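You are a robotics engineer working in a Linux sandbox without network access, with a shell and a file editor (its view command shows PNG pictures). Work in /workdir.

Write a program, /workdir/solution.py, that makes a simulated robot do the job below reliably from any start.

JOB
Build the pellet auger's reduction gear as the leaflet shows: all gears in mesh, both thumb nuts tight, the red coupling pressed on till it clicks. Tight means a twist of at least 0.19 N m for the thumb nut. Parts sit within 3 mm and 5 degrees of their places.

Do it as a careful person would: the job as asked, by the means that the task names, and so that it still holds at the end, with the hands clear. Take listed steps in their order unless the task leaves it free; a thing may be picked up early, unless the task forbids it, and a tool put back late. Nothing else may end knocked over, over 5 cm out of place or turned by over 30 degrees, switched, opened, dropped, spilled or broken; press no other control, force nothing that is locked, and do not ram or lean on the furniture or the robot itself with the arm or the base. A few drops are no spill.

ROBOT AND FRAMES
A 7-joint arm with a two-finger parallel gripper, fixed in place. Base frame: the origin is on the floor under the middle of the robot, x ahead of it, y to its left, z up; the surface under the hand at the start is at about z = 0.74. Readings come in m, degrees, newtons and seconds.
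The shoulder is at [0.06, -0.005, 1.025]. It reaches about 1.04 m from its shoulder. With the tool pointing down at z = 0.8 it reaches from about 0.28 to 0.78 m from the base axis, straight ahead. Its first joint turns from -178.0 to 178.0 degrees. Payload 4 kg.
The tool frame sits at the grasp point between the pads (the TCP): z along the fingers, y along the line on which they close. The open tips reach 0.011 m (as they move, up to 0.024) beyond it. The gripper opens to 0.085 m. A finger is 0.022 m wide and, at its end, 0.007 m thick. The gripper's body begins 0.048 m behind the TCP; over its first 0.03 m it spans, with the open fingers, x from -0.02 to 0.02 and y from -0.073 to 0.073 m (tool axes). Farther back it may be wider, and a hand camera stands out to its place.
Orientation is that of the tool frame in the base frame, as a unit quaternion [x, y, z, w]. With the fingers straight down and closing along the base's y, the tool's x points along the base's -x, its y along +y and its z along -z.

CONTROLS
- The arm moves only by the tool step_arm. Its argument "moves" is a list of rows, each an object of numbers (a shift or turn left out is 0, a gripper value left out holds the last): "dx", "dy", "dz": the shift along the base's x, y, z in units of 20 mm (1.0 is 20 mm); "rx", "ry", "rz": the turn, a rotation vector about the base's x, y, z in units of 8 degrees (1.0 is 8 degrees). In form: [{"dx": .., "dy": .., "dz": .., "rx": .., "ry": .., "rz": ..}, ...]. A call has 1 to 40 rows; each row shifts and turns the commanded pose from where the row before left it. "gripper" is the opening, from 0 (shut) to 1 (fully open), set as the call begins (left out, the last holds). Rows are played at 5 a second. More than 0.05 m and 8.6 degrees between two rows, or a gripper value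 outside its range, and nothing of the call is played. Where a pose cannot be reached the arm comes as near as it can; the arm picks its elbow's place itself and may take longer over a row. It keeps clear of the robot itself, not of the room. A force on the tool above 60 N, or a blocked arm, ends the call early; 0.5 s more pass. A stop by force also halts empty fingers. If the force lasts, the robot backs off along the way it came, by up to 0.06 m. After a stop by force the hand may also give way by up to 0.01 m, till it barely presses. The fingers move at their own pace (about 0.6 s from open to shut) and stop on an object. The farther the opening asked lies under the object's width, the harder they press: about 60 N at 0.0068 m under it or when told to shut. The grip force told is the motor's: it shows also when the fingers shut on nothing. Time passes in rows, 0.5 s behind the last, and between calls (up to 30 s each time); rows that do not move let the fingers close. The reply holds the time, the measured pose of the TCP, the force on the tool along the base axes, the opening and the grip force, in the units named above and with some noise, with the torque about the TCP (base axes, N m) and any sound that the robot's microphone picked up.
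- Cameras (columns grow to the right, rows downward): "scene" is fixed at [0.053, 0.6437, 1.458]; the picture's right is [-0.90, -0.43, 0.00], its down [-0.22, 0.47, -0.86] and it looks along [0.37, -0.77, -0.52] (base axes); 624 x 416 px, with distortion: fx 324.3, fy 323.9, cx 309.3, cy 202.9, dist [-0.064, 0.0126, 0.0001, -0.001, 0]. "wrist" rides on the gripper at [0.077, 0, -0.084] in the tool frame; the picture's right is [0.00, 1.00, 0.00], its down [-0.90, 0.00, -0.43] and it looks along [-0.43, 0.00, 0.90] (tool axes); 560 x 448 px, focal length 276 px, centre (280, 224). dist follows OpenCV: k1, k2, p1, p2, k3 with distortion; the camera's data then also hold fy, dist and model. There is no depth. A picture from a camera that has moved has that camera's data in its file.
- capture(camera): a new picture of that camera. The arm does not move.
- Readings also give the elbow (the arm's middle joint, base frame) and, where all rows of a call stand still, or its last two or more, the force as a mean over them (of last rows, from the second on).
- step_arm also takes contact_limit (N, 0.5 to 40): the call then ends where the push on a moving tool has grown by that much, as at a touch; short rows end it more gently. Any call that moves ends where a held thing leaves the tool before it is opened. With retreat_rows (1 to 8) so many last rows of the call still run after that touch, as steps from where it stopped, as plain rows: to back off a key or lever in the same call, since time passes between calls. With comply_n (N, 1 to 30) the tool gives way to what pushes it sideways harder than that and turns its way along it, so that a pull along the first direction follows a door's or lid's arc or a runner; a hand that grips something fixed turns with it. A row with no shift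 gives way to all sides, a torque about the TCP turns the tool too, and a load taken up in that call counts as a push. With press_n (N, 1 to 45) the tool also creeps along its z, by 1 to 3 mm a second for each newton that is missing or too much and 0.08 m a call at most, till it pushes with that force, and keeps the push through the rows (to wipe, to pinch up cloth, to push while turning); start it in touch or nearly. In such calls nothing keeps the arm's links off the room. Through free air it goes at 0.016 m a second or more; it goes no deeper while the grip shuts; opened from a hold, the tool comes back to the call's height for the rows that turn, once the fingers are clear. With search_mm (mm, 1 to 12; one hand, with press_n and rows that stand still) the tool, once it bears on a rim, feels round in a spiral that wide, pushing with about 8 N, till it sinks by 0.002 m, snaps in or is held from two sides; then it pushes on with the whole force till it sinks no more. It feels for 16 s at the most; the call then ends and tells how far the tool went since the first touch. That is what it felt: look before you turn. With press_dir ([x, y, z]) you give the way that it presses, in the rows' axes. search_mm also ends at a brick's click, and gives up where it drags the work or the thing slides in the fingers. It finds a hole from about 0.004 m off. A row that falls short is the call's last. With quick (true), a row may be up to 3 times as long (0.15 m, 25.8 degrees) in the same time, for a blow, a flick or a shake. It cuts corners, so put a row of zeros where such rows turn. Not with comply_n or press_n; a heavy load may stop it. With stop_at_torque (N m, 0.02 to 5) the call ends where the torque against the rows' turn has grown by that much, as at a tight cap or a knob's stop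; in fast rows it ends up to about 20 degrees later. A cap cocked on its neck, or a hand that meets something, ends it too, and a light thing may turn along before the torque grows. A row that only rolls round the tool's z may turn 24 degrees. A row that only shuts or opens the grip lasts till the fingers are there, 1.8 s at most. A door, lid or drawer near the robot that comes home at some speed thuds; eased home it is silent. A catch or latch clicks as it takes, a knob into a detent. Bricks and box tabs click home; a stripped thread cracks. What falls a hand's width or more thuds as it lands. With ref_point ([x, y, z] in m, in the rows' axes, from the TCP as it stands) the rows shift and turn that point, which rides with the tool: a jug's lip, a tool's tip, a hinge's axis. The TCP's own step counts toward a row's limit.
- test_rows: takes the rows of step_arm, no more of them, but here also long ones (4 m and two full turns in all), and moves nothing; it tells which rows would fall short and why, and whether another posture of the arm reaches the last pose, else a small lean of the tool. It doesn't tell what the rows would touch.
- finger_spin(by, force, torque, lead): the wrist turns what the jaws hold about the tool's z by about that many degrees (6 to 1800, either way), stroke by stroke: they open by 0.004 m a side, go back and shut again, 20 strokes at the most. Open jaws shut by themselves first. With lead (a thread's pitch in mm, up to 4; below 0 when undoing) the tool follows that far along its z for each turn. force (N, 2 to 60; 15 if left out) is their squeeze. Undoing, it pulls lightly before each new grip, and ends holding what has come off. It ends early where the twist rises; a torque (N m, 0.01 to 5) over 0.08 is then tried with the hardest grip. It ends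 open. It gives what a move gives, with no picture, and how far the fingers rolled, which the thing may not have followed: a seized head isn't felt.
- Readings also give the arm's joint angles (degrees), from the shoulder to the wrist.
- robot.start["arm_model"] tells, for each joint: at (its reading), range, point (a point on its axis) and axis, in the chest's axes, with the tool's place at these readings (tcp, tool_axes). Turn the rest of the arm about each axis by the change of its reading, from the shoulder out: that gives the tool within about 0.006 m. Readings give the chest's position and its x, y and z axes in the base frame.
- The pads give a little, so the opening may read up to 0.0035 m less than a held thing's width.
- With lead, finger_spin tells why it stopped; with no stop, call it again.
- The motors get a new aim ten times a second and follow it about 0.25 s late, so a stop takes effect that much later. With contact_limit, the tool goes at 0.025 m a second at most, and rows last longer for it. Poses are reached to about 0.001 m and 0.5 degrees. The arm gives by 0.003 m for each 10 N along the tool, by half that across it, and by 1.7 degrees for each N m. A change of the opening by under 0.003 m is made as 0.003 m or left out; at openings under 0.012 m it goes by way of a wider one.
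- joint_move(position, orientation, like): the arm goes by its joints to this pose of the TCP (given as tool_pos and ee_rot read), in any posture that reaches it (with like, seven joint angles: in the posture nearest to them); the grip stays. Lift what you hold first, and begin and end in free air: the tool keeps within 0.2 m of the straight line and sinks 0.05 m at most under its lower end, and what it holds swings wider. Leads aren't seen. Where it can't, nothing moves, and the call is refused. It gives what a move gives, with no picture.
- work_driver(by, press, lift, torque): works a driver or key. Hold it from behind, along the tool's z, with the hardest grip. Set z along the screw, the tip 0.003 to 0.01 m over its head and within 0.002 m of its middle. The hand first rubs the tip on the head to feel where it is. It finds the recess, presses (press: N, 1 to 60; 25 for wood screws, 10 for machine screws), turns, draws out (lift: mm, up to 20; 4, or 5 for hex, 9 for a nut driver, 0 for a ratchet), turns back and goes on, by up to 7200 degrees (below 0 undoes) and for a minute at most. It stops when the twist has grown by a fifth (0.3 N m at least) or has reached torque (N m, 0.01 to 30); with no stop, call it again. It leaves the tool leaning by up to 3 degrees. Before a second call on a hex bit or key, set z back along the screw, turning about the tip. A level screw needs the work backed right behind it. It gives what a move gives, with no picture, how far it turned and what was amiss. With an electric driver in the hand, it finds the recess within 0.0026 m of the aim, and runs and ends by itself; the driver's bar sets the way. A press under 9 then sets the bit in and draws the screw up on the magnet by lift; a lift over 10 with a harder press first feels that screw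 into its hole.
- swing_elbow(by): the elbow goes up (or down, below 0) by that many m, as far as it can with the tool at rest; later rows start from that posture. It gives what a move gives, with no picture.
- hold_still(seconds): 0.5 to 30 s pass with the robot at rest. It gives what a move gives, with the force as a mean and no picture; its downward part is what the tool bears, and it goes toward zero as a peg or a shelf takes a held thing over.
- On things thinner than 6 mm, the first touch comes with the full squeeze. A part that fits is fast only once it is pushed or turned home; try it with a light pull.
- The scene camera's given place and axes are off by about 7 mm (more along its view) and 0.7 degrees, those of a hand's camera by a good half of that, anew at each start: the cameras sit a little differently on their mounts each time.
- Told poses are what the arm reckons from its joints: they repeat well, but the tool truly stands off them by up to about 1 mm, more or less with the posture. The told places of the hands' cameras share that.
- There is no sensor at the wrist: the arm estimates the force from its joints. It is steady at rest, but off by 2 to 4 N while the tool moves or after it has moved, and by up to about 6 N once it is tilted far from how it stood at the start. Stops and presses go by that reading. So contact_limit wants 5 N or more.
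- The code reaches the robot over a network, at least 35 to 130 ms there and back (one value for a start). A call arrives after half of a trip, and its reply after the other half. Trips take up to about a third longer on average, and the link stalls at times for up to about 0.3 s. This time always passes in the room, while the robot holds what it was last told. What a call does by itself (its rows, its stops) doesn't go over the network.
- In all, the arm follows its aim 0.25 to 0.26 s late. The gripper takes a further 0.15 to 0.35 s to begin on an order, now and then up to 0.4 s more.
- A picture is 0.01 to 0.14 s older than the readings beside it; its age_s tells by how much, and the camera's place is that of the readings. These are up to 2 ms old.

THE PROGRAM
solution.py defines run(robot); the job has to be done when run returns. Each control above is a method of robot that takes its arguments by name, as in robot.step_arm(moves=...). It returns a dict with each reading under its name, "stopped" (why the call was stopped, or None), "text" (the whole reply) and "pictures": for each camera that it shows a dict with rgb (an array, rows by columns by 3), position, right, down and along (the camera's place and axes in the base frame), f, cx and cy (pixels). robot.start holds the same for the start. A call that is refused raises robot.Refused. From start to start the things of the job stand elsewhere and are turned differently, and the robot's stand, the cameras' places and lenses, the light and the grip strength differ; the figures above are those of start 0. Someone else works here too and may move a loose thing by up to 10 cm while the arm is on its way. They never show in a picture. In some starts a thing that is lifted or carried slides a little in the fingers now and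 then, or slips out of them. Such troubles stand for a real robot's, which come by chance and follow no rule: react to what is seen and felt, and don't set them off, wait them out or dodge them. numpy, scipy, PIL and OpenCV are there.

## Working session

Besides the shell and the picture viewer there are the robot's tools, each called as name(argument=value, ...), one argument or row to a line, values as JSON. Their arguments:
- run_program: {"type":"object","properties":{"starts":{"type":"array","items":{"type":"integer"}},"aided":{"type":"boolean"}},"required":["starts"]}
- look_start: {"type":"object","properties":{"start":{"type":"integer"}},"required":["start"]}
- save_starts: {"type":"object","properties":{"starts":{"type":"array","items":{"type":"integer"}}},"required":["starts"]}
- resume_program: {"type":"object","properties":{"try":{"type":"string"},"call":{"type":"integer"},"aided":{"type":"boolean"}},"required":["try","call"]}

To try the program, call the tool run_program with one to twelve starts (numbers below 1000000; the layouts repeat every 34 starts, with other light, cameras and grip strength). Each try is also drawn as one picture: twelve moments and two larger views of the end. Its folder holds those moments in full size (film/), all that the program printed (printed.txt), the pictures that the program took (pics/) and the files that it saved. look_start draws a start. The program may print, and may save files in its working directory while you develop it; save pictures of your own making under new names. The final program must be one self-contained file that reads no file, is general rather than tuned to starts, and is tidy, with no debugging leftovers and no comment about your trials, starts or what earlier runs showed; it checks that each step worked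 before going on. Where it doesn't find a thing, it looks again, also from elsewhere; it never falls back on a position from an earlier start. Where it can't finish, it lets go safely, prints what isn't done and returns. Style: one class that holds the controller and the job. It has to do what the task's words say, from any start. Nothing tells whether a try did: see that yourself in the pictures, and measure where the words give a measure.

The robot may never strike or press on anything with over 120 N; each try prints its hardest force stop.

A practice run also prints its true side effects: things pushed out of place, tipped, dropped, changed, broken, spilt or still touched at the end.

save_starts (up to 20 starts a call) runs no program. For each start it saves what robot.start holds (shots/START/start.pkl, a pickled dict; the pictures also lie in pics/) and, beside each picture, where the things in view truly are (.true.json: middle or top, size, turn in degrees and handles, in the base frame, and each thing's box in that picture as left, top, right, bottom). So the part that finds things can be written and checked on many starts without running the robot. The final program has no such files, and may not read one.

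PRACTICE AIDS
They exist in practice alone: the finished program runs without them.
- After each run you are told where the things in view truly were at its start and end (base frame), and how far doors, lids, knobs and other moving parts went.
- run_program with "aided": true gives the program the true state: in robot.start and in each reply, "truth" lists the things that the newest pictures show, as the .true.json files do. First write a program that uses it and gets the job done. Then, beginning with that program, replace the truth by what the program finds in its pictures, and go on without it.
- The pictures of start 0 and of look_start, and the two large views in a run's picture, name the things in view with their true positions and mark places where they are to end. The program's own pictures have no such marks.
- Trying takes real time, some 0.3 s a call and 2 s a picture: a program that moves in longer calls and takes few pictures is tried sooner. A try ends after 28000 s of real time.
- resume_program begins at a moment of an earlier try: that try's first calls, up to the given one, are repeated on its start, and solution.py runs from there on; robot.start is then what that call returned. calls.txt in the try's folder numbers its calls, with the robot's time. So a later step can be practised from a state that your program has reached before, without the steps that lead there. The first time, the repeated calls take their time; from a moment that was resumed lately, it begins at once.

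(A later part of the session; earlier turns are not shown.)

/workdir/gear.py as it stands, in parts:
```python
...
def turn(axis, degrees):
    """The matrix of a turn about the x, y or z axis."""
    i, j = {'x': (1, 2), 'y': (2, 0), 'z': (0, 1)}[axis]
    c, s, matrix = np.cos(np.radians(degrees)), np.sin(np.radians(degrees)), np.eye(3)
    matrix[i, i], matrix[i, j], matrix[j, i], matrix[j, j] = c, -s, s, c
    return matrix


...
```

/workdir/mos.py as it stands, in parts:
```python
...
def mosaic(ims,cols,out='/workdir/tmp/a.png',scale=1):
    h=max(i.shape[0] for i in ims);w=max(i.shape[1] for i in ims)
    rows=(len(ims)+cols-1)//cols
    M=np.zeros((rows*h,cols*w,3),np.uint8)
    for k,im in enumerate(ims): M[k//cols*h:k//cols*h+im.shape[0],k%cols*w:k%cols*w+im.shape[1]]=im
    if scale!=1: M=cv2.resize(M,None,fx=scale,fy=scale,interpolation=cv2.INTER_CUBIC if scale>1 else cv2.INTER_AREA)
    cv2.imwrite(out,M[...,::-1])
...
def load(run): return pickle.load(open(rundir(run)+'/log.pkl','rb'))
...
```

View /workdir/start0/pics/000_scene.png

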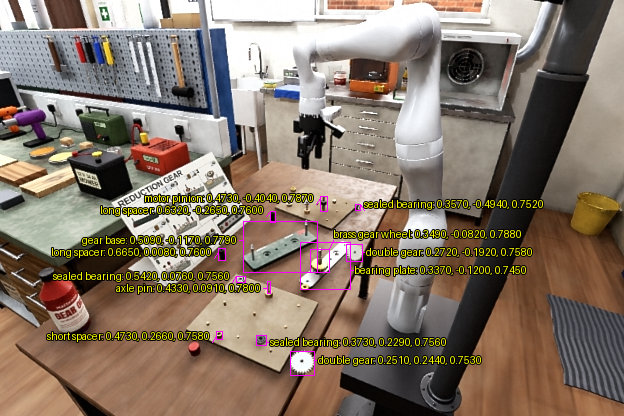

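```bash
cd /workdir; for r in 015 016 017 018 019; do echo == $r; grep -v -E "^(over|up|lifted|near|down|go) " runs/${r}_start2/printed.txt | cut -c1-330 | tail -n 22; done
```

```text
== 015
lift t 394.0 p [0.6802, -0.1399, 0.8366] e [ 0.2  0.1 21.3] [-0.3 -0.3 -0.1] F [0.3, -0.7, -1.1] T [-0.03, 0.05, 0.08] w 0.0095 55.8 q7 0.8 
touch t 401.4 p [0.5328, 0.0386, 0.8268] e [  0.5   0.1 -16.5] [-0.2  0.1  0.1] F [1.2, -0.8, -0.6] T [0.0, 0.2, 0.11] w 0.0095 55.7 q7 -79.6 stopped in row 10: the force on the tool changed by as much as was asked; the commanded pose now lies on the row's line, as far along as the tool got
turn t 402.6 p [0.5328, 0.0388, 0.8268] e [  0.5   0.3 -16.5] [-0.3  0.2 11.7] F [1.1, -2.0, 3.5] T [-0.06, 0.15, 0.17] w 0.0095 55.6 q7 -70.5 
touch t 403.7 p [0.5329, 0.0386, 0.8267] e [  0.6   0.1 -16.6] [-0.2  0.2 11.7] F [0.9, -1.3, 0.0] T [0.01, 0.1, 0.14] w 0.0095 55.5 q7 -70.4 stopped in row 3: the force on the tool changed by as much as was asked; the commanded pose now lies on the row's line, as far along as the tool got
turn t 404.9 p [0.533, 0.0386, 0.8268] e [  0.7   0.1 -16.5] [ -0.1   0.1 -12.2] F [1.6, -1.0, 3.0] T [-0.14, 0.24, 0.11] w 0.0095 55.7 q7 -89.3 
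touch t 406.0 p [0.5328, 0.0385, 0.8268] e [  0.5  -0.  -16.5] [ -0.1   0.1 -12.1] F [1.4, -0.3, 0.6] T [-0.05, 0.27, 0.04] w 0.0095 55.4 q7 -89.2 stopped in row 3: the force on the tool changed by as much as was asked; the commanded pose now lies on the row's line, as far along as the tool got
turn t 407.2 p [0.5333, 0.0386, 0.8267] e [  1.    0.1 -16.6] [-0.2  0.3 11.8] F [1.1, -1.6, 5.3] T [-0.15, 0.28, 0.11] w 0.0095 55.7 q7 -70.1 
touch t 408.4 p [0.5331, 0.0386, 0.8267] e [  0.8   0.1 -16.6] [ 0.   0.3 12. ] F [1.0, -0.8, 1.3] T [-0.04, 0.3, 0.14] w 0.0095 56.0 q7 -69.9 stopped in row 3: the force on the tool changed by as much as was asked; the commanded pose now lies on the row's line, as far along as the tool got
press t 409.5 p [0.5331, 0.0387, 0.8267] e [  0.8   0.2 -16.6] [-0.1  0.2 12. ] F [0.2, -0.7, 7.2] T [-0.11, 0.4, 0.19] w 0.0095 55.4 q7 -69.9 mean force: [0.61, -1.15, 5.88]
grip t 411.1 p [0.533, 0.0387, 0.8267] e [  0.7   0.2 -16.6] [-0.2  0.3 12. ] F [1.5, -0.4, 0.8] T [-0.08, 0.31, 0.19] w 0.0304 0.1 q7 -70.0 mean force: [1.5, -0.41, 0.9]
grip t 420.6 p [0.3729, 0.1373, 0.7762] e [-0.1  0.3 -0. ] [-0.2 -0.3  0.3] F [0.8, -1.2, 0.5] T [0.15, 0.14, 0.26] w 0.0255 55.6 q7 -22.4 mean force: [0.77, -1.29, 0.45]
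lift t 422.9 p [0.3723, 0.1368, 0.795] e [-0.7 -0.2 18.8] [-0.2 -0.3  0.3] F [0.1, -0.5, -0.4] T [0.0, 0.01, -0.06] w 0.0252 55.9 q7 -22.4 
touch t 429.7 p [0.5993, -0.1, 0.7664] e [-0.7  0.  -3.8] [0.3 0.2 0. ] F [-0.4, -0.8, 2.4] T [0.09, 0.06, 0.23] w 0.0252 55.9 q7 14.5 stopped in row 4: the force on the tool changed by as much as was asked; the commanded pose now lies on the row's line, as far along as the tool got
grip t 430.7 p [0.5993, -0.1, 0.7663] e [-0.7  0.  -3.9] [0.3 0.2 0. ] F [-0.1, -0.8, 1.8] T [0.06, 0.07, 0.23] w 0.036 0.1 q7 14.5 mean force: [-0.18, -0.83, 1.91]
grip t 439.9 p [0.4225, 0.025, 0.7738] e [1.5 0.  5.1] [ 0.   0.  -0.2] F [-0.2, 0.9, 12.2] T [-0.24, 0.18, 0.02] w 0.0252 54.8 q7 -1.1 mean force: [-1.04, 0.5, 11.85]
lift t 441.4 p [0.4212, 0.0243, 0.7886] e [ 0.2 -0.7 19.9] [ 0.1  0.1 -0.2] F [-1.1, 0.4, -0.7] T [-0.2, 0.02, -0.02] w 0.0252 55.4 q7 -1.0 
touch t 448.0 p [0.629, -0.0191, 0.7736] e [-1.   0.9  0.9] [-0.1  0.1  0.1] F [-0.1, -0.3, 0.8] T [-0.22, 0.05, 0.04] w 0.0252 55.5 q7 4.5 stopped in row 3: the force on the tool changed by as much as was asked; the commanded pose now lies on the row's line, as far along as the tool got
grip t 449.1 p [0.6291, -0.019, 0.7735] e [-0.9  1.   0.8] [-0.1  0.1  0.1] F [0.2, -0.3, 0.2] T [-0.22, 0.02, 0.04] w 0.036 0.0 q7 4.5 mean force: [0.21, -0.22, 0.29]
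grip t 460.0 p [0.3953, 0.0701, 0.7624] e [ 0.3  0.1 -0.6] [-0.2  0.1 -0.2] F [0.2, 0.0, 2.0] T [-0.35, 0.25, -0.01] w 0.0458 55.3 q7 -77.9 mean force: [0.1, -0.17, 1.48]
lift t 461.6 p [0.3948, 0.0704, 0.7827] e [-0.2  0.4 19.7] [-0.3  0.2 -0.2] F [0.4, 0.4, -3.4] T [-0.07, 0.2, -0.19] w 0.0458 55.1 q7 -79.6 
touch t 467.9 p [0.534, 0.0969, 0.8391] e [ -0.2   0.9 -13.9] [-0.1 -0.1 -0. ] F [1.8, 1.5, -3.3] T [-0.02, 0.05, -0.19] w 0.0458 56.0 q7 -86.6 stopped in row 9: the force on the tool changed by as much as was asked; the commanded pose now lies on the row's line, as far along as the tool got
143.44446110725403
== 016
[('gear base', [0.535, 0.096, 0.779], -92.0, 0), ('bearing plate', [0.534, 0.096, 0.822], -92.0, 0)]
press t 470.1 p [0.5345, 0.0972, 0.8205] e [  0.5   0.5 -18.4] [0.5 0.5 0.3] F [1.5, 0.4, -1.4] T [-0.02, 0.18, -0.13] w 0.0458 55.7 q7 -85.3 mean force: [1.06, 1.35, -1.55]
[('gear base', [0.535, 0.096, 0.779], -92.0, 0), ('bearing plate', [0.535, 0.096, 0.803], -92.0, 0)]
press t 472.4 p [0.5348, 0.0976, 0.8195] e [  0.8   0.9 -19.4] [0.  0.3 0.3] F [-1.3, 0.3, 6.2] T [-0.05, 0.19, -0.1] w 0.0458 55.9 q7 -85.6 mean force: [-0.59, 0.42, 4.69]
[('gear base', [0.535, 0.096, 0.779], -92.0, 0), ('bearing plate', [0.535, 0.096, 0.802], -92.0, 0)]
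21.45622682571411
== 017
grip t 531.6 p [0.3946, 0.313, 0.7861] e [-0.2  0.1  0.3] [ 0.   0.  -0.5] F [0.6, 0.5, 1.1] T [-0.19, 0.05, 0.13] w 0.0248 55.8 q7 -19.9 mean force: [0.68, 0.32, 1.06]
lift t 533.2 p [0.3943, 0.3128, 0.8057] e [-0.5 -0.1 19.9] [ 0.   0.  -0.5] F [-0.5, 0.0, -0.2] T [-0.04, -0.18, 0.01] w 0.0248 55.8 q7 -19.6 
[('drive coupling', [0.395, 0.314, 0.877], 94.0, 0)]
touch t 541.2 p [0.5361, 0.153, 0.864] e [-0.  -0.5  0.2] [-0.2  0.  -0.3] F [0.1, 0.4, 1.9] T [-0.08, 0.02, 0.14] w 0.0248 56.2 q7 -95.8 stopped in row 3: the force on the tool changed by as much as was asked; the commanded pose now lies on the row's line, as far along as the tool got
[('drive coupling', [0.536, 0.153, 0.842], -29.0, 0)]
sink t 542.8 p [0.537, 0.1531, 0.8639] e [ 0.9 -0.4  0.1] [-0.1 -0.1 -0.3] F [-0.7, 0.3, 8.7] T [-0.2, 0.09, 0.14] w 0.0248 55.8 q7 -95.7 mean force: [-0.69, 0.24, 7.34]
[('drive coupling', [0.537, 0.153, 0.842], -29.0, 0)]
sink t 544.4 p [0.5389, 0.1542, 0.8628] e [ 2.8  0.7 -1. ] [ 0.1 -0.7 -0.3] F [-0.3, 0.5, 18.6] T [-0.3, -0.01, 0.12] w 0.0248 56.0 q7 -95.5 mean force: [-0.46, 0.47, 16.45]
[('drive coupling', [0.539, 0.154, 0.84], -29.0, 1)]
sink t 546.0 p [0.5399, 0.1539, 0.8597] e [ 3.8  0.4 -4.1] [ 0.6 -0.9 -0.1] F [-2.8, -0.7, 33.5] T [-0.21, 0.1, 0.16] w 0.0248 56.0 q7 -94.9 mean force: [-2.78, -0.55, 30.2]
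[('drive coupling', [0.54, 0.154, 0.838], -28.0, 1)]
sink t 547.7 p [0.5388, 0.1545, 0.8449] e [  2.7   1.  -18.9] [ 0.8 -0.7 -0.3] F [-2.3, -1.0, 38.1] T [-0.09, 0.32, 0.16] w 0.0248 56.0 q7 -94.4 mean force: [-2.06, -0.92, 34.17]
[('drive coupling', [0.539, 0.155, 0.829], -21.0, 0)]
grip t 549.9 p [0.5391, 0.1551, 0.8463] e [  3.    1.6 -17.5] [ 0.6 -0.7 -0.3] F [0.4, -0.7, 0.9] T [-0.01, 0.06, 0.12] w 0.036 0.1 q7 -94.5 mean force: [0.25, -0.69, 0.96]
[('drive coupling', [0.537, 0.154, 0.831], -21.0, 0)]
grip t 559.8 p [0.4443, -0.0757, 0.773] e [ 0.5 -0.4  1.2] [-0.1 -0.2  0.2] F [-0.4, -1.5, 2.0] T [0.05, -0.07, 0.11] w 0.0252 55.3 q7 14.4 mean force: [-0.21, -0.9, 1.06]
lift t 561.4 p [0.4438, -0.0753, 0.7927] e [ 0.   0.  20.9] [-0.1 -0.2  0.2] F [0.6, 0.4, -2.0] T [-0.16, 0.03, -0.14] w 0.0252 55.9 q7 14.2 
[('thumb nut', [0.355, 0.236, 0.748], -151.0, 0), ('thumb nut', [0.444, -0.075, 0.876], 78.0, 0)]
touch t 568.5 p [0.53, -0.0145, 0.8476] e [-0.5  0.4 -6.2] [-0.2 -0.5 -0.5] F [0.7, -0.8, 1.8] T [0.14, 0.24, 0.03] w 0.0252 55.0 q7 -74.5 stopped in row 5: the force on the tool changed by as much as was asked; the commanded pose now lies on the row's line, as far along as the tool got
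sink t 569.6 p [0.53, -0.0145, 0.8476] e [-0.5  0.4 -6.2] [-0.2 -0.5 -0.5] F [-0.2, -0.8, 6.3] T [0.14, 0.24, 0.05] w 0.0252 55.5 q7 -74.5 mean force: [0.12, -0.76, 4.69]
[('thumb nut', [0.355, 0.236, 0.748], -151.0, 0), ('thumb nut', [0.53, -0.014, 0.823], -15.0, 0)]
208.2100374698639
== 018
[0.5355, 0.1538, 0.8561] [-1.1, -1.0, 2.9] : [-1.19, -0.88, 2.75] torque: [-0.08, -0.02, 0.05] gripper_width: 0.0 finger_force: 46.0  [([0.537, 0.155, 0.827], 4), ([0.537, 0.154, 0.789], 0)]
[0.536, 0.1537, 0.8553] [-1.4, -0.9, 4.7] : [-1.32, -0.77, 4.62] torque: [-0.03, -0.03, 0.1] gripper_width: 0.0 finger_force: 46.0 j [([0.537, 0.155, 0.827], 0), ([0.537, 0.154, 0.789], 1)]
[0.5365, 0.1539, 0.8553] [-1.5, -0.7, 6.7] : [-1.45, -0.84, 6.63] torque: [-0.08, -0.04, 0.06] gripper_width: 0.0 finger_force: 45.7  [([0.538, 0.155, 0.827], 0), ([0.537, 0.154, 0.789], 1)]
[0.5365, 0.1539, 0.8551] [-1.5, -0.9, 9.9] : [-1.5, -0.93, 9.98] torque: [-0.12, -0.06, 0.06] gripper_width: 0.0 finger_force: 45.7 j [([0.538, 0.155, 0.827], 0), ([0.537, 0.154, 0.789], 1)]
[0.5371, 0.1538, 0.8549] [-1.7, -0.6, 13.3] : [-1.74, -0.52, 13.2] torque: [-0.02, 0.03, 0.07] gripper_width: 0.0 finger_force: 46.4 j [([0.539, 0.155, 0.827], 0), ([0.538, 0.154, 0.789], 2)]
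[0.5376, 0.1543, 0.854] [-1.3, -0.9, 14.9] : [-1.32, -0.77, 15.05] torque: [-0.12, 0.15, 0.04] gripper_width: 0.0 finger_force: 46.0  [([0.539, 0.156, 0.826], 0), ([0.538, 0.155, 0.789], 2)]
[0.5375, 0.1544, 0.8528] [-1.1, -0.6, 16.5] : [-1.14, -0.63, 16.57] torque: [-0.13, 0.13, 0.03] gripper_width: 0.0 finger_force: 45.5  [([0.539, 0.156, 0.825], 1), ([0.538, 0.155, 0.789], 2)]
[0.538, 0.1542, 0.8523] [-1.3, -0.7, 18.6] : [-1.35, -0.78, 18.67] torque: [-0.15, 0.09, 0.04] gripper_width: 0.0 finger_force: 45.7  [([0.54, 0.156, 0.824], 1), ([0.538, 0.155, 0.789], 3)]
[0.5385, 0.1543, 0.8512] [-1.6, -0.6, 21.2] : [-1.57, -0.52, 21.26] torque: [-0.14, 0.01, 0.12] gripper_width: 0.0 finger_force: 45.8  [([0.54, 0.156, 0.823], 1), ([0.539, 0.155, 0.789], 3)]
[0.5388, 0.1541, 0.8511] [-2.0, -0.5, 24.4] : [-2.01, -0.61, 24.15] torque: [-0.2, 0.05, 0.16] gripper_width: 0.0 finger_force: 46.0 j [([0.54, 0.155, 0.823], 1), ([0.539, 0.155, 0.789], 3)]
[0.5388, 0.1542, 0.8511] [-2.4, -1.0, 26.4] : [-2.31, -1.09, 26.42] torque: [-0.29, 0.07, 0.15] gripper_width: 0.0 finger_force: 45.9  [([0.54, 0.155, 0.823], 1), ([0.539, 0.155, 0.789], 3)]
[0.539, 0.1543, 0.8511] [-3.1, -1.5, 29.9] : [-3.12, -1.47, 29.93] torque: [-0.27, 0.1, 0.15] gripper_width: 0.0 finger_force: 45.5 j [([0.541, 0.156, 0.823], 0), ([0.539, 0.155, 0.789], 3)]
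[0.5397, 0.154, 0.8514] [-3.4, -1.6, 33.3] : [-3.44, -1.64, 33.3] torque: [-0.28, 0.15, 0.15] gripper_width: 0.0 finger_force: 45.8 j [([0.541, 0.156, 0.823], 0), ([0.539, 0.155, 0.789], 4)]
[0.5399, 0.1539, 0.8513] [-4.2, -1.3, 36.8] : [-4.23, -1.27, 36.83] torque: [-0.3, 0.18, 0.16] gripper_width: 0.0 finger_force: 46.0 j [([0.541, 0.156, 0.823], 0), ([0.539, 0.155, 0.789], 4)]
[0.5399, 0.1538, 0.8513] [-5.5, -1.5, 40.3] : [-5.53, -1.47, 40.34] torque: [-0.31, 0.2, 0.15] gripper_width: 0.0 finger_force: 46.3 j [([0.541, 0.155, 0.823], 1), ([0.539, 0.155, 0.789], 4)]
[0.5399, 0.1539, 0.8513] [-5.8, -2.6, 43.9] : [-5.84, -2.57, 44.0] torque: [-0.34, 0.2, 0.16] gripper_width: 0.0 finger_force: 45.2 jo [([0.542, 0.156, 0.823], 1), ([0.539, 0.155, 0.789], 4)]
101.31314754486084
== 019
 t 569.6 p [0.53, -0.0146, 0.8476] e [0. 0. 0.] [0. 0. 0.] F [-0.2, -0.8, 6.3] T [0.14, 0.24, 0.05] w 0.0252 55.7 q7 -74.5 mean force: [0.12, -0.76, 4.69]
[([0.534, 0.096, 0.779], -92.0, 0), ([0.53, -0.014, 0.823], -15.0, 0)]
spin t 630.7 p [0.5309, -0.0139, 0.8455] e [ 0.9  0.7 -2.1] [-1.000e-01  4.000e-01 -1.196e+02] F [0.5, 0.1, 0.5] T [-0.05, 0.08, -0.05] w 0.0381 0.0 q7 -173.0 mean force: [0.44, 0.09, -0.17] | fingers rolled: 840.0 | strokes: 6
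[([0.534, 0.096, 0.779], -92.0, 0), ([0.53, -0.014, 0.82], -136.0, 0)]
spin t 690.4 p [0.5301, -0.014, 0.8439] e [ 0.1  0.6 -3.7] [   0.7    1.4 -120.1] F [-0.9, -0.6, 0.5] T [-0.02, 0.08, 0.11] w 0.0381 0.0 q7 -172.2 mean force: [-0.92, -0.63, 0.32] | fingers rolled: 720.0 | strokes: 5
[([0.534, 0.096, 0.779], -92.0, 0), ([0.53, -0.014, 0.817], -137.0, 0)]
spin t 754.2 p [0.5306, -0.0143, 0.843] e [ 0.6  0.3 -4.6] [ 1.   1.2 48.5] F [-0.8, -0.8, 1.3] T [0.05, 0.01, -0.03] w 0.0381 0.1 q7 -33.0 mean force: [-0.78, -0.86, 1.11] | fingers rolled: 605.0 | strokes: 6 | stopped: the twist at the wrist rose to the torque asked for
[([0.534, 0.096, 0.779], -92.0, 0), ([0.53, -0.014, 0.815], -29.0, 0)]
539.2430045604706
```

```bash
cd /workdir; python3 -c "
import pickle,json,glob,numpy as np
for s in range(34):
    st=pickle.load(open(f'shots/{s}/start.pkl','rb'))
    T={}
    for f in glob.glob(f'shots/{s}/pics/*.true.json'):
        j=json.load(open(f)); j=j if isinstance(j,list) else j.get('things',j)
        for t in j: T[(t['name'],tuple(t.get('centre',t.get('top'))))]=t
    out=[]
    for (n,c),t in T.items():
        if n in('bearing plate','axle pin','gear base'): out.append('%s r%.2f az%.0f yaw%s'%(n[-5:],np.hypot(c[0]-.06,c[1]),np.degrees(np.arctan2(c[1],c[0]-.06)),t.get('turn',t.get('yaw'))))
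    print(s,np.round(st['tool_pos'],2),np.round(st['ee_rot'],2),sorted(out))
print(t); print(st.keys())
"
```

```text
0 [ 0.42 -0.18  1.07] [0. 1. 0. 0.] [' base r0.46 az-15 yaw64.0', 'e pin r0.38 az14 yaw-89.0', 'e pin r0.59 az-38 yaw-99.0', 'plate r0.30 az-23 yaw-101.0']
1 [ 0.47 -0.05  1.03] [0. 1. 0. 0.] [' base r0.65 az48 yaw-23.0', 'e pin r0.59 az70 yaw-48.0', 'e pin r0.62 az21 yaw-56.0', 'plate r0.40 az45 yaw-45.0']
2 [ 0.44 -0.12  1.04] [0. 1. 0. 0.] [' base r0.48 az11 yaw-92.0', 'e pin r0.49 az-23 yaw-89.0', 'e pin r0.54 az32 yaw-90.0', 'plate r0.34 az12 yaw-90.0']
3 [0.04 0.46 1.04] [-0.  1.  0.  0.] [' base r0.56 az48 yaw126.0', 'e pin r0.48 az14 yaw-36.0', 'e pin r0.53 az71 yaw-45.0', 'plate r0.37 az42 yaw-44.0']
4 [0.45 0.01 1.07] [0. 1. 0. 0.] [' base r0.55 az39 yaw-45.0', 'e pin r0.54 az59 yaw-45.0', 'e pin r0.61 az18 yaw-39.0', 'plate r0.41 az33 yaw163.0']
5 [0.22 0.4  1.02] [-0.  1. -0.  0.] [' base r0.59 az54 yaw111.0', 'e pin r0.53 az27 yaw-38.0', 'e pin r0.60 az73 yaw-45.0', 'plate r0.40 az59 yaw-68.0']
6 [0.35 0.33 1.08] [-0.  1.  0. -0.] [' base r0.58 az53 yaw-39.0', 'e pin r0.55 az29 yaw-45.0', 'e pin r0.61 az72 yaw-45.0', 'plate r0.41 az56 yaw-47.0']
7 [0.42 0.19 1.07] [-0.  1.  0.  0.] [' base r0.55 az46 yaw-45.0', 'e pin r0.62 az21 yaw-44.0', 'plate r0.36 az52 yaw146.0']
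8 [0.42 0.19 1.1 ] [0. 1. 0. 0.] [' base r0.62 az5 yaw-90.0', 'e pin r0.61 az-13 yaw-91.0', 'e pin r0.62 az33 yaw-90.0', 'plate r0.44 az-29 yaw85.0']
9 [0.42 0.18 1.02] [0. 1. 0. 0.] [' base r0.53 az38 yaw-45.0', 'e pin r0.51 az66 yaw-45.0', 'e pin r0.54 az17 yaw-45.0', 'plate r0.35 az35 yaw161.0']
10 [0.49 0.24 1.07] [-0.  1.  0.  0.] [' base r0.56 az34 yaw136.0', 'e pin r0.58 az59 yaw-42.0', 'e pin r0.60 az14 yaw-46.0', 'plate r0.44 az34 yaw-41.0']
11 [ 0.42 -0.05  1.1 ] [0. 1. 0. 0.] [' base r0.47 az42 yaw-46.0', 'e pin r0.52 az19 yaw-44.0', 'plate r0.35 az39 yaw-45.0']
12 [0.44 0.32 1.05] [0. 1. 0. 0.] [' base r0.44 az3 yaw-90.0', 'e pin r0.43 az-24 yaw-87.0', 'e pin r0.47 az30 yaw-90.0', 'plate r0.28 az9 yaw-89.0']
13 [0.4  0.23 1.11] [ 0.  1.  0. -0.] [' base r0.51 az3 yaw99.0', 'e pin r0.49 az-22 yaw-95.0', 'e pin r0.51 az26 yaw-89.0', 'plate r0.35 az3 yaw-97.0']
14 [0.41 0.11 1.1 ] [0. 1. 0. 0.] [' base r0.53 az39 yaw27.0', 'e pin r0.58 az24 yaw-40.0', 'plate r0.55 az58 yaw-124.0']
15 [ 0.48 -0.07  1.1 ] [0. 1. 0. 0.] [' base r0.45 az-15 yaw-84.0', 'e pin r0.42 az12 yaw-90.0', 'e pin r0.54 az-40 yaw-90.0', 'plate r0.33 az-21 yaw-88.0']
16 [0.37 0.27 1.01] [ 0.  1.  0. -0.] [' base r0.49 az50 yaw137.0', 'e pin r0.52 az16 yaw-43.0', 'e pin r0.53 az71 yaw-45.0', 'plate r0.58 az46 yaw139.0']
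17 [0.45 0.08 1.07] [0. 1. 0. 0.] [' base r0.56 az38 yaw-78.0', 'e pin r0.58 az9 yaw-47.0', 'plate r0.32 az29 yaw-52.0']
18 [0.41 0.2  1.06] [0. 1. 0. 0.] [' base r0.54 az-9 yaw-90.0', 'e pin r0.53 az15 yaw-90.0', 'e pin r0.62 az-29 yaw-88.0', 'plate r0.37 az-12 yaw91.0']
19 [0.11 0.45 1.01] [-0.  1.  0.  0.] [' base r0.56 az56 yaw-47.0', 'e pin r0.56 az32 yaw-37.0', 'e pin r0.62 az77 yaw-45.0', 'plate r0.41 az67 yaw-47.0']
20 [0.16 0.43 1.02] [0. 1. 0. 0.] [' base r0.69 az44 yaw-54.0', 'e pin r0.58 az64 yaw-42.0', 'e pin r0.61 az19 yaw-55.0', 'plate r0.43 az42 yaw-33.0']
21 [0.43 0.16 1.03] [0. 1. 0. 0.] [' base r0.55 az42 yaw-43.0', 'e pin r0.56 az64 yaw-45.0', 'e pin r0.58 az19 yaw-46.0', 'plate r0.44 az38 yaw145.0']
22 [0.41 0.21 1.08] [0. 1. 0. 0.] [' base r0.46 az23 yaw82.0', 'e pin r0.41 az-7 yaw-90.0', 'e pin r0.56 az43 yaw-90.0', 'plate r0.32 az33 yaw76.0']
23 [ 0.46 -0.01  1.04] [0. 1. 0. 0.] [' base r0.50 az-1 yaw86.0', 'e pin r0.42 az-32 yaw-87.0', 'e pin r0.48 az32 yaw-87.0', 'plate r0.37 az-2 yaw76.0']
24 [0.46 0.01 1.02] [0. 1. 0. 0.] [' base r0.46 az-19 yaw-75.0', 'e pin r0.42 az12 yaw-90.0', 'e pin r0.54 az-40 yaw-90.0', 'plate r0.23 az-19 yaw-91.0']
25 [0.11 0.45 1.01] [0. 1. 0. 0.] [' base r0.51 az57 yaw-45.0', 'e pin r0.49 az34 yaw-45.0', 'e pin r0.57 az86 yaw-49.0', 'plate r0.35 az65 yaw139.0']
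26 [ 0.45 -0.01  1.07] [0. 1. 0. 0.] [' base r0.50 az44 yaw-48.0', 'e pin r0.58 az20 yaw-45.0', 'e pin r0.58 az72 yaw-40.0', 'plate r0.29 az46 yaw-53.0']
27 [0.04 0.37 1.08] [-0.  1.  0.  0.] [' base r0.49 az40 yaw-40.0', 'e pin r0.48 az65 yaw-47.0', 'e pin r0.54 az17 yaw-45.0', 'plate r0.34 az39 yaw154.0']
28 [ 0.54 -0.    1.01] [0. 1. 0. 0.] [' base r0.60 az47 yaw-173.0', 'e pin r0.55 az27 yaw-37.0', 'e pin r0.62 az75 yaw-56.0', 'plate r0.42 az58 yaw-55.0']
29 [0.54 0.07 1.  ] [0. 1. 0. 0.] [' base r0.45 az-18 yaw102.0', 'e pin r0.47 az14 yaw-80.0', 'plate r0.29 az-31 yaw94.0']
30 [-0.04  0.46  1.02] [0. 1. 0. 0.] [' base r0.65 az51 yaw-40.0', 'e pin r0.59 az31 yaw-51.0', 'e pin r0.60 az73 yaw-45.0', 'plate r0.49 az60 yaw-174.0']
31 [ 0.54 -0.06  1.  ] [0. 1. 0. 0.] [' base r0.40 az-0 yaw-92.0', 'e pin r0.45 az25 yaw-90.0', 'e pin r0.47 az-33 yaw-90.0', 'plate r0.25 az-6 yaw99.0']
32 [0.4  0.18 1.1 ] [0. 1. 0. 0.] [' base r0.47 az3 yaw5.0', 'e pin r0.45 az24 yaw-90.0', 'e pin r0.51 az-32 yaw-86.0', 'plate r0.43 az-14 yaw178.0']
33 [0.4  0.29 1.09] [-0.  1.  0.  0.] [' base r0.57 az41 yaw49.0', 'e pin r0.58 az26 yaw-45.0', 'e pin r0.62 az71 yaw-29.0', 'plate r0.53 az53 yaw-140.0']
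{'name': 'bearing plate', 'centre': [0.377, 0.427, 0.745], 'size': [0.25, 0.046, 0.01], 'yaw': -140.0, 'tilt': 0, 'foot_top_z': [0.74, 0.75], 'box': [251, 202, 316, 292]}
dict_keys(['stopped', 'text', 'time', 'tool_pos', 'ee_rot', 'ft_force', 'torque', 'gripper_width', 'finger_force', 'joint angles', 'elbow', 'chest position', 'chest axes', 'pictures', 'arm_model'])
```

```bash
cd /workdir; grep -il -E "click|sound|thud|heard" runs/0*/*.txt | head; grep -i -h -E "click|sound|thud|heard" runs/0*/*.txt | cut -c1-420 | head -12; ls runs/018_start2; head -c 1500 runs/018_start2/printed.txt; tail -5 runs/018_start2/calls.txt; grep -h -i -E "^(search|feel)" runs/0*/printed.txt | cut -c1-500 | head -8; python3 -c "
from mos import load
r=load(17)[-1]; print(r['text']); print(r.keys())"
```

```text
calls.txt
film
film.png
log.pkl
pics
printed.txt
solution.py
[0.5355, 0.1538, 0.8561] [-1.1, -1.0, 2.9] : [-1.19, -0.88, 2.75] torque: [-0.08, -0.02, 0.05] gripper_width: 0.0 finger_force: 46.0  [([0.537, 0.155, 0.827], 4), ([0.537, 0.154, 0.789], 0)]
[0.536, 0.1537, 0.8553] [-1.4, -0.9, 4.7] : [-1.32, -0.77, 4.62] torque: [-0.03, -0.03, 0.1] gripper_width: 0.0 finger_force: 46.0 j [([0.537, 0.155, 0.827], 0), ([0.537, 0.154, 0.789], 1)]
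[0.5365, 0.1539, 0.8553] [-1.5, -0.7, 6.7] : [-1.45, -0.84, 6.63] torque: [-0.08, -0.04, 0.06] gripper_width: 0.0 finger_force: 45.7  [([0.538, 0.155, 0.827], 0), ([0.537, 0.154, 0.789], 1)]
[0.5365, 0.1539, 0.8551] [-1.5, -0.9, 9.9] : [-1.5, -0.93, 9.98] torque: [-0.12, -0.06, 0.06] gripper_width: 0.0 finger_force: 45.7 j [([0.538, 0.155, 0.827], 0), ([0.537, 0.154, 0.789], 1)]
[0.5371, 0.1538, 0.8549] [-1.7, -0.6, 13.3] : [-1.74, -0.52, 13.2] torque: [-0.02, 0.03, 0.07] gripper_width: 0.0 finger_force: 46.4 j [([0.539, 0.155, 0.827], 0), ([0.538, 0.154, 0.789], 2)]
[0.5376, 0.1543, 0.854] [-1.3, -0.9, 14.9] : [-1.32, -0.77, 15.05] torque: [-0.12, 0.15, 0.04] gripper_width: 0.0 finger_force: 46.0  [([0.539, 0.156, 0.826], 0), ([0.538, 0.155, 0.789], 2)]
[0.5375, 0.1544, 0.8528] [-1.1, -0.6, 16.5] : [-1.14, -0.63, 16.57] torque: [-0.13, 0.13, 0.03] gripper_width: 0.0 finger_force: 45.5  [([0.539, 0.156, 0.825], 1), ([0.538, 0.155, 0.789], 2)]
[0.538, 0.1542, 0.8523] [-1.3, -0.7, 18.6] : [-1.35, -0.78, 18.67] torque: [-0.15, 0.09, 0.04] gripper_width: 0.0 finger_force: 45.7  [([0.54, 0.156, 0.824], 1), 332 506.1 s capture
333 507.2 s step_arm
334 507.3 s capture
335 508.5 s step_arm
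336 508.5 s capture
search t 83.2 p [0.5367, 0.1541, 0.7801] e [ 0.6  0.6 -7.6] [-0.6  0.1  0.4] F [1.5, -1.0, 0.7] T [-0.12, 0.1, 0.12] w 0.0255 55.7 q7 -88.4 mean force: [0.74, -0.02, 8.89] | the tool went since the first touch: [0.0006, 0.0004, -0.0019] | stopped in row 2: it sank and bears again, or is held from two sides; the commanded pose is now the measured one
search t 141.8 p [0.5349, 0.1155, 0.8051] e [  0.1   0.3 -14.1] [-0.4 -0.2 -0.9] F [0.0, -4.4, 9.2] T [-0.31, 0.02, 0.1] w 0.0077 55.4 q7 -86.4 mean force: [-1.38, -1.28, 8.11] | the tool went since the first touch: [-0.0004, 0.0004, -0.0005]
search t 179.5 p [0.5327, 0.0385, 0.7802] e [ 0.4 -0.  -7.5] [-0.4 -0.1  1.7] F [3.3, 4.1, 6.7] T [0.04, 0.01, 0.17] w 0.0252 55.9 q7 -72.6 mean force: [-0.67, 0.9, 8.66] | the tool went since the first touch: [0.0004, 0.0001, -0.0029]
taken
dict_keys(['stopped', 'text', 'time', 'tool_pos', 'ee_rot', 'ft_force', 'mean force', 'torque', 'gripper_width', 'finger_force', 'joint angles', 'elbow', "joints allow a turn about the tool's z of", 'chest position', 'chest axes', 'truth', 'pictures', 'taken', 'tag'])
```

```bash
cd /workdir; grep -v -E "^(over|up|lifted|near|down|go) " runs/017_start2/printed.txt | cut -c1-250 | head -n 34; for r in 7 8 10 11 12 13 14 15 16 17; do python3 -c "
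from mos import load
try: print($r,[(i,r.get('tag')) for i,r in enumerate(load($r))])
except Exception as e: print($r,e)"; done
```

```text
grip t 474.0 p [0.5347, 0.097, 0.8195] e [ 0.  -0.2  0.1] [-0.  -0.  -0.1] F [0.8, -0.2, 0.6] T [-0.03, 0.18, 0.13] w 0.0563 0.0 q7 -85.7 mean force: [0.98, -0.1, 0.26]
grip t 482.3 p [0.6231, -0.0195, 0.7676] e [ 0.1 -0.5  0.4] [0.  0.1 0. ] F [-0.8, 0.2, 0.6] T [-0.12, -0.19, 0.15] w 0.0252 55.8 q7 3.5 mean force: [-0.81, 0.37, 0.52]
lift t 483.8 p [0.6229, -0.0192, 0.7883] e [-0.1 -0.2 21.1] [0.  0.1 0. ] F [-0.9, -0.3, 0.0] T [-0.04, -0.02, -0.03] w 0.0252 55.8 q7 3.4 
[('sealed bearing', [0.623, -0.018, 0.876], 135.0, 0), ('sealed bearing', [0.599, -0.099, 0.744], 132.0, 0), ('sealed bearing', [0.533, 0.039, 0.756], 76.0, 0)]
touch t 491.0 p [0.5365, 0.1536, 0.8521] e [ 0.4  0.1 -5.1] [0.  0.2 0.1] F [0.2, -0.3, 0.7] T [0.04, 0.07, 0.16] w 0.0252 55.6 q7 -94.1 stopped in row 6: the force on the tool changed by as much as was asked; the commanded pose now lies on the row's
sink t 493.2 p [0.5366, 0.1538, 0.8508] e [ 0.5  0.3 -6.4] [ 0.1 -0.2  0.1] F [-0.2, -1.0, 7.7] T [-0.02, 0.04, 0.14] w 0.0252 56.0 q7 -94.0 mean force: [-0.25, -1.0, 6.82]
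[('sealed bearing', [0.537, 0.154, 0.827], 43.0, 0)]
grip t 494.8 p [0.5363, 0.1538, 0.8508] e [ 0.2  0.3 -6.4] [ 0.1 -0.2  0.1] F [0.0, -0.4, 0.2] T [0.02, 0.05, 0.14] w 0.0339 0.1 q7 -94.0 mean force: [0.05, -0.49, 0.26]
dz t 495.6 p [0.5362, 0.1543, 0.8541] e [ 0.1  0.8 -3.1] [-0.2  0.2 -0.4] F [0.5, -0.2, 0.6] T [-0.07, 0.26, -0.03] w 0.0339 0.0 q7 -94.9 
grip t 496.7 p [0.5353, 0.1538, 0.8555] e [-0.8  0.3 -1.7] [-0.2  0.3 -0.4] F [-0.2, -0.4, 2.9] T [0.01, 0.13, -0.1] w 0.015 0.3 q7 -94.9 mean force: [0.17, -0.49, 1.56]
sink t 497.9 p [0.5376, 0.1543, 0.8548] e [ 1.5  0.8 -2.4] [-0.1 -0.2 -0.4] F [0.0, -1.3, 15.0] T [-0.12, 0.04, 0.05] w 0.015 0.5 q7 -94.8 mean force: [-0.35, -1.04, 11.57]
[('sealed bearing', [0.537, 0.154, 0.827], 43.0, 2)]
grip t 507.4 p [0.5997, -0.1005, 0.7679] e [ 0.2 -0.5  0.7] [0.3 0.3 0.1] F [0.6, 0.1, 0.6] T [-0.11, 0.1, 0.16] w 0.0252 55.4 q7 12.2 mean force: [0.67, 0.19, 0.44]
lift t 509.0 p [0.5998, -0.101, 0.7885] e [ 0.3 -1.  21.3] [0.3 0.2 0.1] F [1.0, -0.2, -0.3] T [-0.06, 0.26, -0.1] w 0.0252 56.0 q7 12.2 
[('sealed bearing', [0.537, 0.154, 0.827], 43.0, 2), ('sealed bearing', [0.599, -0.099, 0.876], 132.0, 0), ('sealed bearing', [0.533, 0.039, 0.756], 76.0, 0)]
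touch t 516.1 p [0.5332, 0.0388, 0.8472] e [ 0.9  0.3 -5. ] [ 0.3  0.2 -0.1] F [-0.2, 0.3, -0.5] T [-0.03, 0.14, 0.1] w 0.0252 56.0 q7 -80.4 stopped in row 5: the force on the tool changed by as much as was asked; the commanded pose now lies on the r
sink t 518.3 p [0.5335, 0.0385, 0.8456] e [ 1.2 -0.  -6.6] [ 0.5 -0.2 -0.1] F [-0.6, 0.1, 6.6] T [0.11, 0.18, 0.15] w 0.0252 55.8 q7 -80.2 mean force: [-0.97, 0.02, 6.66]
[('sealed bearing', [0.537, 0.154, 0.827], 43.0, 2), ('sealed bearing', [0.534, 0.039, 0.822], 40.0, 0)]
grip t 519.7 p [0.5331, 0.0384, 0.8456] e [ 0.8 -0.1 -6.6] [ 0.5 -0.  -0.1] F [-0.3, -0.4, -0.3] T [0.09, 0.09, 0.1] w 0.0339 0.0 q7 -80.2 mean force: [-0.26, -0.32, -0.35]
dz t 520.5 p [0.5329, 0.0382, 0.849] e [ 0.6 -0.3 -3.2] [ 0.5 -0.2 -0.1] F [0.2, -0.4, -0.5] T [-0.01, 0.03, -0.01] w 0.0339 0.1 q7 -80.3 
grip t 521.7 p [0.5329, 0.0385, 0.8501] e [ 0.6 -0.  -2.1] [ 0.5 -0.  -0.1] F [-0.8, -0.3, 2.0] T [-0.01, 0.09, -0.06] w 0.015 0.9 q7 -80.4 mean force: [-0.34, -0.43, 0.88]
sink t 522.8 p [0.5342, 0.0389, 0.8476] e [ 1.9  0.4 -4.6] [ 0.6 -0.4 -0.1] F [-1.7, -0.3, 12.7] T [-0.04, -0.09, 0.08] w 0.015 0.7 q7 -80.2 mean force: [-1.77, -0.38, 10.07]
[('sealed bearing', [0.537, 0.154, 0.827], 43.0, 2), ('sealed bearing', [0.536, 0.04, 0.82], 41.0, 0)]
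grip t 531.6 p [0.3946, 0.313, 0.7861] e [-0.2  0.1  0.3] [ 0.   0.  -0.5] F [0.6, 0.5, 1.1] T [-0.19, 0.05, 0.13] w 0.0248 55.8 q7 -19.9 mean force: [0.68, 0.32, 1.06]
lift t 533.2 p [0.3943, 0.3128, 0.8057] e [-0.5 -0.1 19.9] [ 0.   0.  -0.5] F [-0.5, 0.0, -0.2] T [-0.04, -0.18, 0.01] w 0.0248 55.8 q7 -19.6 
[('drive coupling', [0.395, 0.314, 0.877], 94.0, 0)]
touch t 541.2 p [0.5361, 0.153, 0.864] e [-0.  -0.5  0.2] [-0.2  0.  -0.3] F [0.1, 0.4, 1.9] T [-0.08, 0.02, 0.14] w 0.0248 56.2 q7 -95.8 stopped in row 3: the force on the tool changed by as much as was asked; the commanded pose now lies on the row'
[('drive coupling', [0.536, 0.153, 0.842], -29.0, 0)]
sink t 542.8 p [0.537, 0.1531, 0.8639] e [ 0.9 -0.4  0.1] [-0.1 -0.1 -0.3] F [-0.7, 0.3, 8.7] T [-0.2, 0.09, 0.14] w 0.0248 55.8 q7 -95.7 mean force: [-0.69, 0.24, 7.34]
[('drive coupling', [0.537, 0.153, 0.842], -29.0, 0)]
sink t 544.4 p [0.5389, 0.1542, 0.8628] e [ 2.8  0.7 -1. ] [ 0.1 -0.7 -0.3] F [-0.3, 0.5, 18.6] T [-0.3, -0.01, 0.12] w 0.0248 56.0 q7 -95.5 mean force: [-0.46, 0.47, 16.45]
[('drive coupling', [0.539, 0.154, 0.84], -29.0, 1)]
sink t 546.0 p [0.5399, 0.1539, 0.8597] e [ 3.8  0.4 -4.1] [ 0.6 -0.9 -0.1] F [-2.8, -0.7, 33.5] T [-0.21, 0.1, 0.16] w 0.0248 56.0 q7 -94.9 mean force: [-2.78, -0.55, 30.2]
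[('drive coupling', [0.54, 0.154, 0.838], -28.0, 1)]
7 [(0, 'held'), (1, 'pre'), (2, 'in'), (3, 'in'), (4, 'rel'), (5, 'after'), (6, 'held'), (7, 'pre'), (8, 'in'), (9, 'in'), (10, 'after')]
8 [(0, 'held'), (1, 'pre'), (2, 'after'), (3, 'held'), (4, 'pre'), (5, 'after'), (6, 'held'), (7, 'pre'), (8, 'in'), (9, 'rel'), (10, 'after'), (11, 'wheel'), (12, 'wheel'), (13, 'held'), (14, 'pre'), (15, 'in')]
10 [(0, 'held'), (1, 'pre'), (2, 'in'), (3, 'after'), (4, 'held'), (5, 'pre'), (6, 'in')]
11 [(0, 'after'), (1, 'held'), (2, 'pre'), (3, 'in'), (4, 'held'), (5, 'pre'), (6, 'in')]
12 [(0, 'pre'), (1, 'in'), (2, 'in')]
13 [(0, 'after'), (1, 'held'), (2, 'pre'), (3, 'in'), (4, 'held'), (5, 'pre'), (6, 'in'), (7, 'at'), (8, 'held'), (9, 'pre'), (10, ''), (11, 'stood')]
14 [(0, 'held')]
15 [(0, 'held'), (1, 'pre'), (2, 'stood'), (3, ''), (4, 'held'), (5, 'pre'), (6, 'in'), (7, 'after'), (8, 'held'), (9, 'held'), (10, 'flat'), (11, 'held'), (12, 'pre'), (13, 'in')]
16 [(0, ''), (1, ''), (2, ''), (3, '')]
17 [(0, 'held'), (1, ''), (2, 'pre'), (3, ''), (4, ''), (5, 'held'), (6, ''), (7, 'pre'), (8, ''), (9, ''), (10, 'held'), (11, ''), (12, 'pre'), (13, ''), (14, ''), (15, ''), (16, ''), (17, ''), (18, ''), (19, 'held'), (20, ''), (21, 'pre'), (22, '')]
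```

```bash
cd /workdir; cat > t_h0.py <<'E'
from dv import *
S=[(7,0),(7,1),(7,6),(7,7),(8,6),(8,7),(10,0),(10,1),(10,4),(10,5),(13,1),(13,2),(13,4),(13,5),(15,0),(15,1),(15,4),(15,5),(15,11),(15,12),(17,2),(17,12),(17,19),(17,21)]
ims=[]
for r,i in S:
    L=load(r)[i]; im=L['pictures']['wrist']['rgb'][130:380,140:420].copy(); cv2.putText(im,f"{r},{i} {L['tag']} {L['gripper_width']}",(2,12),0,.45,(0,255,255),1); ims.append(im)
mosaic(ims,6)
E
python3 t_h0.py
```

```text
(no output)
```

View /workdir/tmp/a.png

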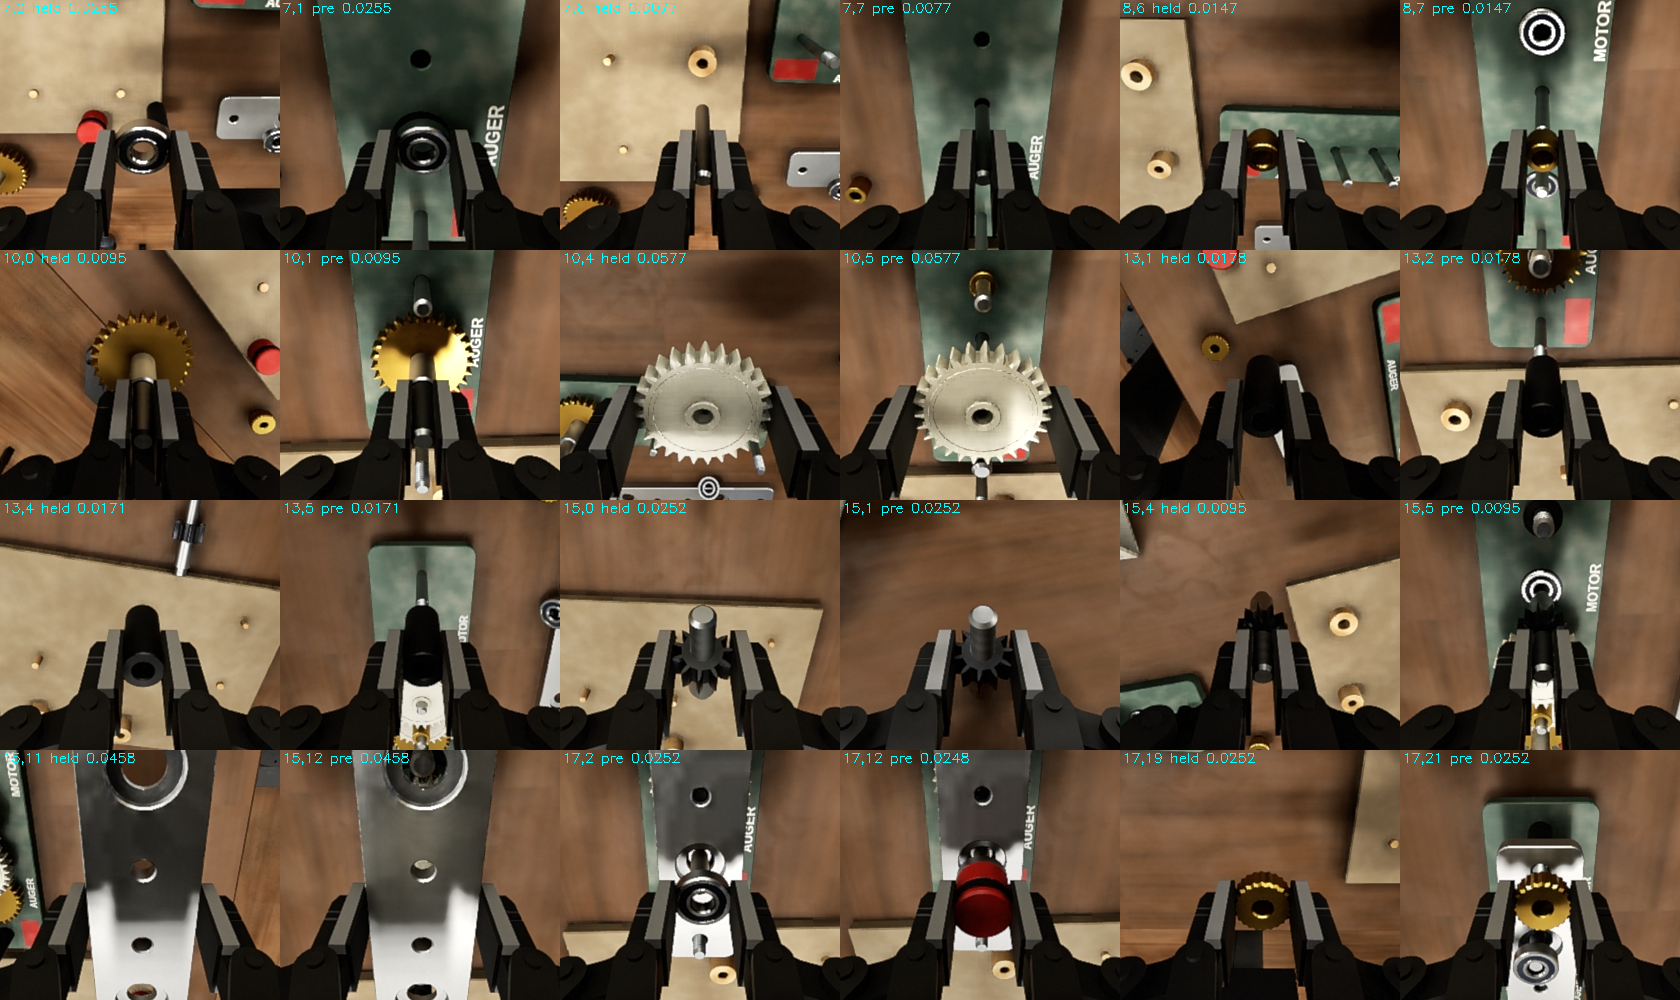

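```bash
cd /workdir; python3 -c "
import pickle,json,glob,numpy as np,cv2
from gear import turn
for s in range(34):
    T={}
    for f in glob.glob(f'shots/{s}/pics/*.true.json'):
        j=json.load(open(f)); j=j if isinstance(j,list) else j.get('things',j)
        for t in j: T[(t['name'],tuple(t.get('centre',t.get('top'))))]=t
    P=[];names=[]
    for (n,c),t in T.items():
        if n in('parts board','gear base') or 'leaflet' in n:
            names.append(n[-5:]); 
            for a in(-1,1):
                for b in(-1,1): P.append((np.array(c)+turn('z',t['yaw'])@[a*t['size'][0]/2,b*t['size'][1]/2,0])[:2])
    H=cv2.convexHull(np.array(P,'f4')*1000)
    d=sorted([(round(-cv2.pointPolygonTest(H,(c[0]*1e3,c[1]*1e3),True)),n) for (n,c),t in T.items() if 'oil' not in n and 'bottle' not in n])[-2:]
    print(s,len(T),names,d)
" | cut -c1-150; python3 -c "import numpy,scipy,cv2,sys;print(numpy.__version__,scipy.__version__,cv2.__version__,sys.version)"; python3 -c "
from mos import load
r=load(17)[-1]; print({k:v for k,v in r.items() if k not in('truth','pictures')})"
```

```text
0 16 [' base'] [(273, 'sealed bearing'), (359, 'double gear')]
1 16 [' base'] [(345, 'sealed bearing'), (404, 'motor pinion')]
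2 16 [' base'] [(359, 'long spacer'), (387, 'motor pinion')]
3 16 [' base'] [(341, 'brass gear wheel'), (369, 'double gear')]
4 16 [' base'] [(277, 'short spacer'), (325, 'long spacer')]
5 16 [' base'] [(327, 'short spacer'), (332, 'sealed bearing')]
6 16 [' base'] [(341, 'double gear'), (347, 'sealed bearing')]
7 16 [' base'] [(327, 'sealed bearing'), (332, 'brass gear wheel')]
8 16 [' base'] [(316, 'sealed bearing'), (382, 'double gear')]
9 16 [' base'] [(283, 'double gear'), (323, 'thumb nut')]
10 16 [' base'] [(272, 'long spacer'), (286, 'sealed bearing')]
11 16 [' base'] [(351, 'sealed bearing'), (355, 'sealed bearing')]
12 16 [' base'] [(317, 'motor pinion'), (374, 'sealed bearing')]
13 16 [' base'] [(344, 'double gear'), (360, 'short spacer')]
14 16 [' base'] [(436, 'thumb nut'), (460, 'long spacer')]
15 16 [' base'] [(280, 'long spacer'), (326, 'motor pinion')]
16 16 [' base'] [(269, 'thumb nut'), (368, 'motor pinion')]
17 16 [' base'] [(321, 'sealed bearing'), (349, 'motor pinion')]
18 16 [' base'] [(247, 'double gear'), (266, 'double gear')]
19 16 [' base'] [(303, 'short spacer'), (333, 'sealed bearing')]
20 16 [' base'] [(225, 'brass gear wheel'), (287, 'short spacer')]
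21 16 [' base'] [(339, 'sealed bearing'), (358, 'thumb nut')]
22 16 [' base'] [(335, 'brass gear wheel'), (357, 'sealed bearing')]
23 16 [' base'] [(271, 'short spacer'), (334, 'brass gear wheel')]
24 16 [' base'] [(316, 'sealed bearing'), (358, 'brass gear wheel')]
25 16 [' base'] [(315, 'long spacer'), (339, 'double gear')]
26 16 [' base'] [(243, 'long spacer'), (270, 'sealed bearing')]
27 16 [' base'] [(326, 'sealed bearing'), (327, 'double gear')]
28 16 [' base'] [(348, 'short spacer'), (407, 'brass gear wheel')]
29 16 [' base', 'board', 'aflet'] [(126, 'bearing plate'), (189, 'sealed bearing')]
30 16 [' base'] [(284, 'motor pinion'), (400, 'sealed bearing')]
31 16 [' base'] [(255, 'sealed bearing'), (324, 'motor pinion')]
32 16 [' base'] [(481, 'motor pinion'), (512, 'sealed bearing')]
33 16 [' base'] [(349, 'long spacer'), (366, 'brass gear wheel')]
2.3.5 1.16.1 4.12.0 3.13.15 (main, Aug  5 2026, 12:25:43) [GCC 15.3.0]
{'stopped': None, 'text': 'taken', 'time': 569.6, 'tool_pos': [0.53, -0.0145, 0.8476], 'ee_rot': [-0.691, 0.722, -0.004, 0.002], 'ft_force': [-0.2, -0.8, 6.3], 'mean force': [0.12, -0.76, 4.69], 'torque': [0.14, 0.24, 0.05], 'gripper_width': 0.0252, 'finger_force': 55.5, 'joint angles': [13.6, 35.6, 23.5, 99.3, -18.1, 48.4, -74.5], 'elbow': [0.3018, 0.0519, 1.3649], "joints allow a turn about the tool's z of": [140.0, -320.0], 'chest position': [-0.0, 0.0, 1.0249], 'chest axes': [[1.0, 0.0, 0.0001], [0.0, 1.0, 0.0], [-0.0001, 0.0, 1.0]], 'taken': '', 'tag': ''}
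```

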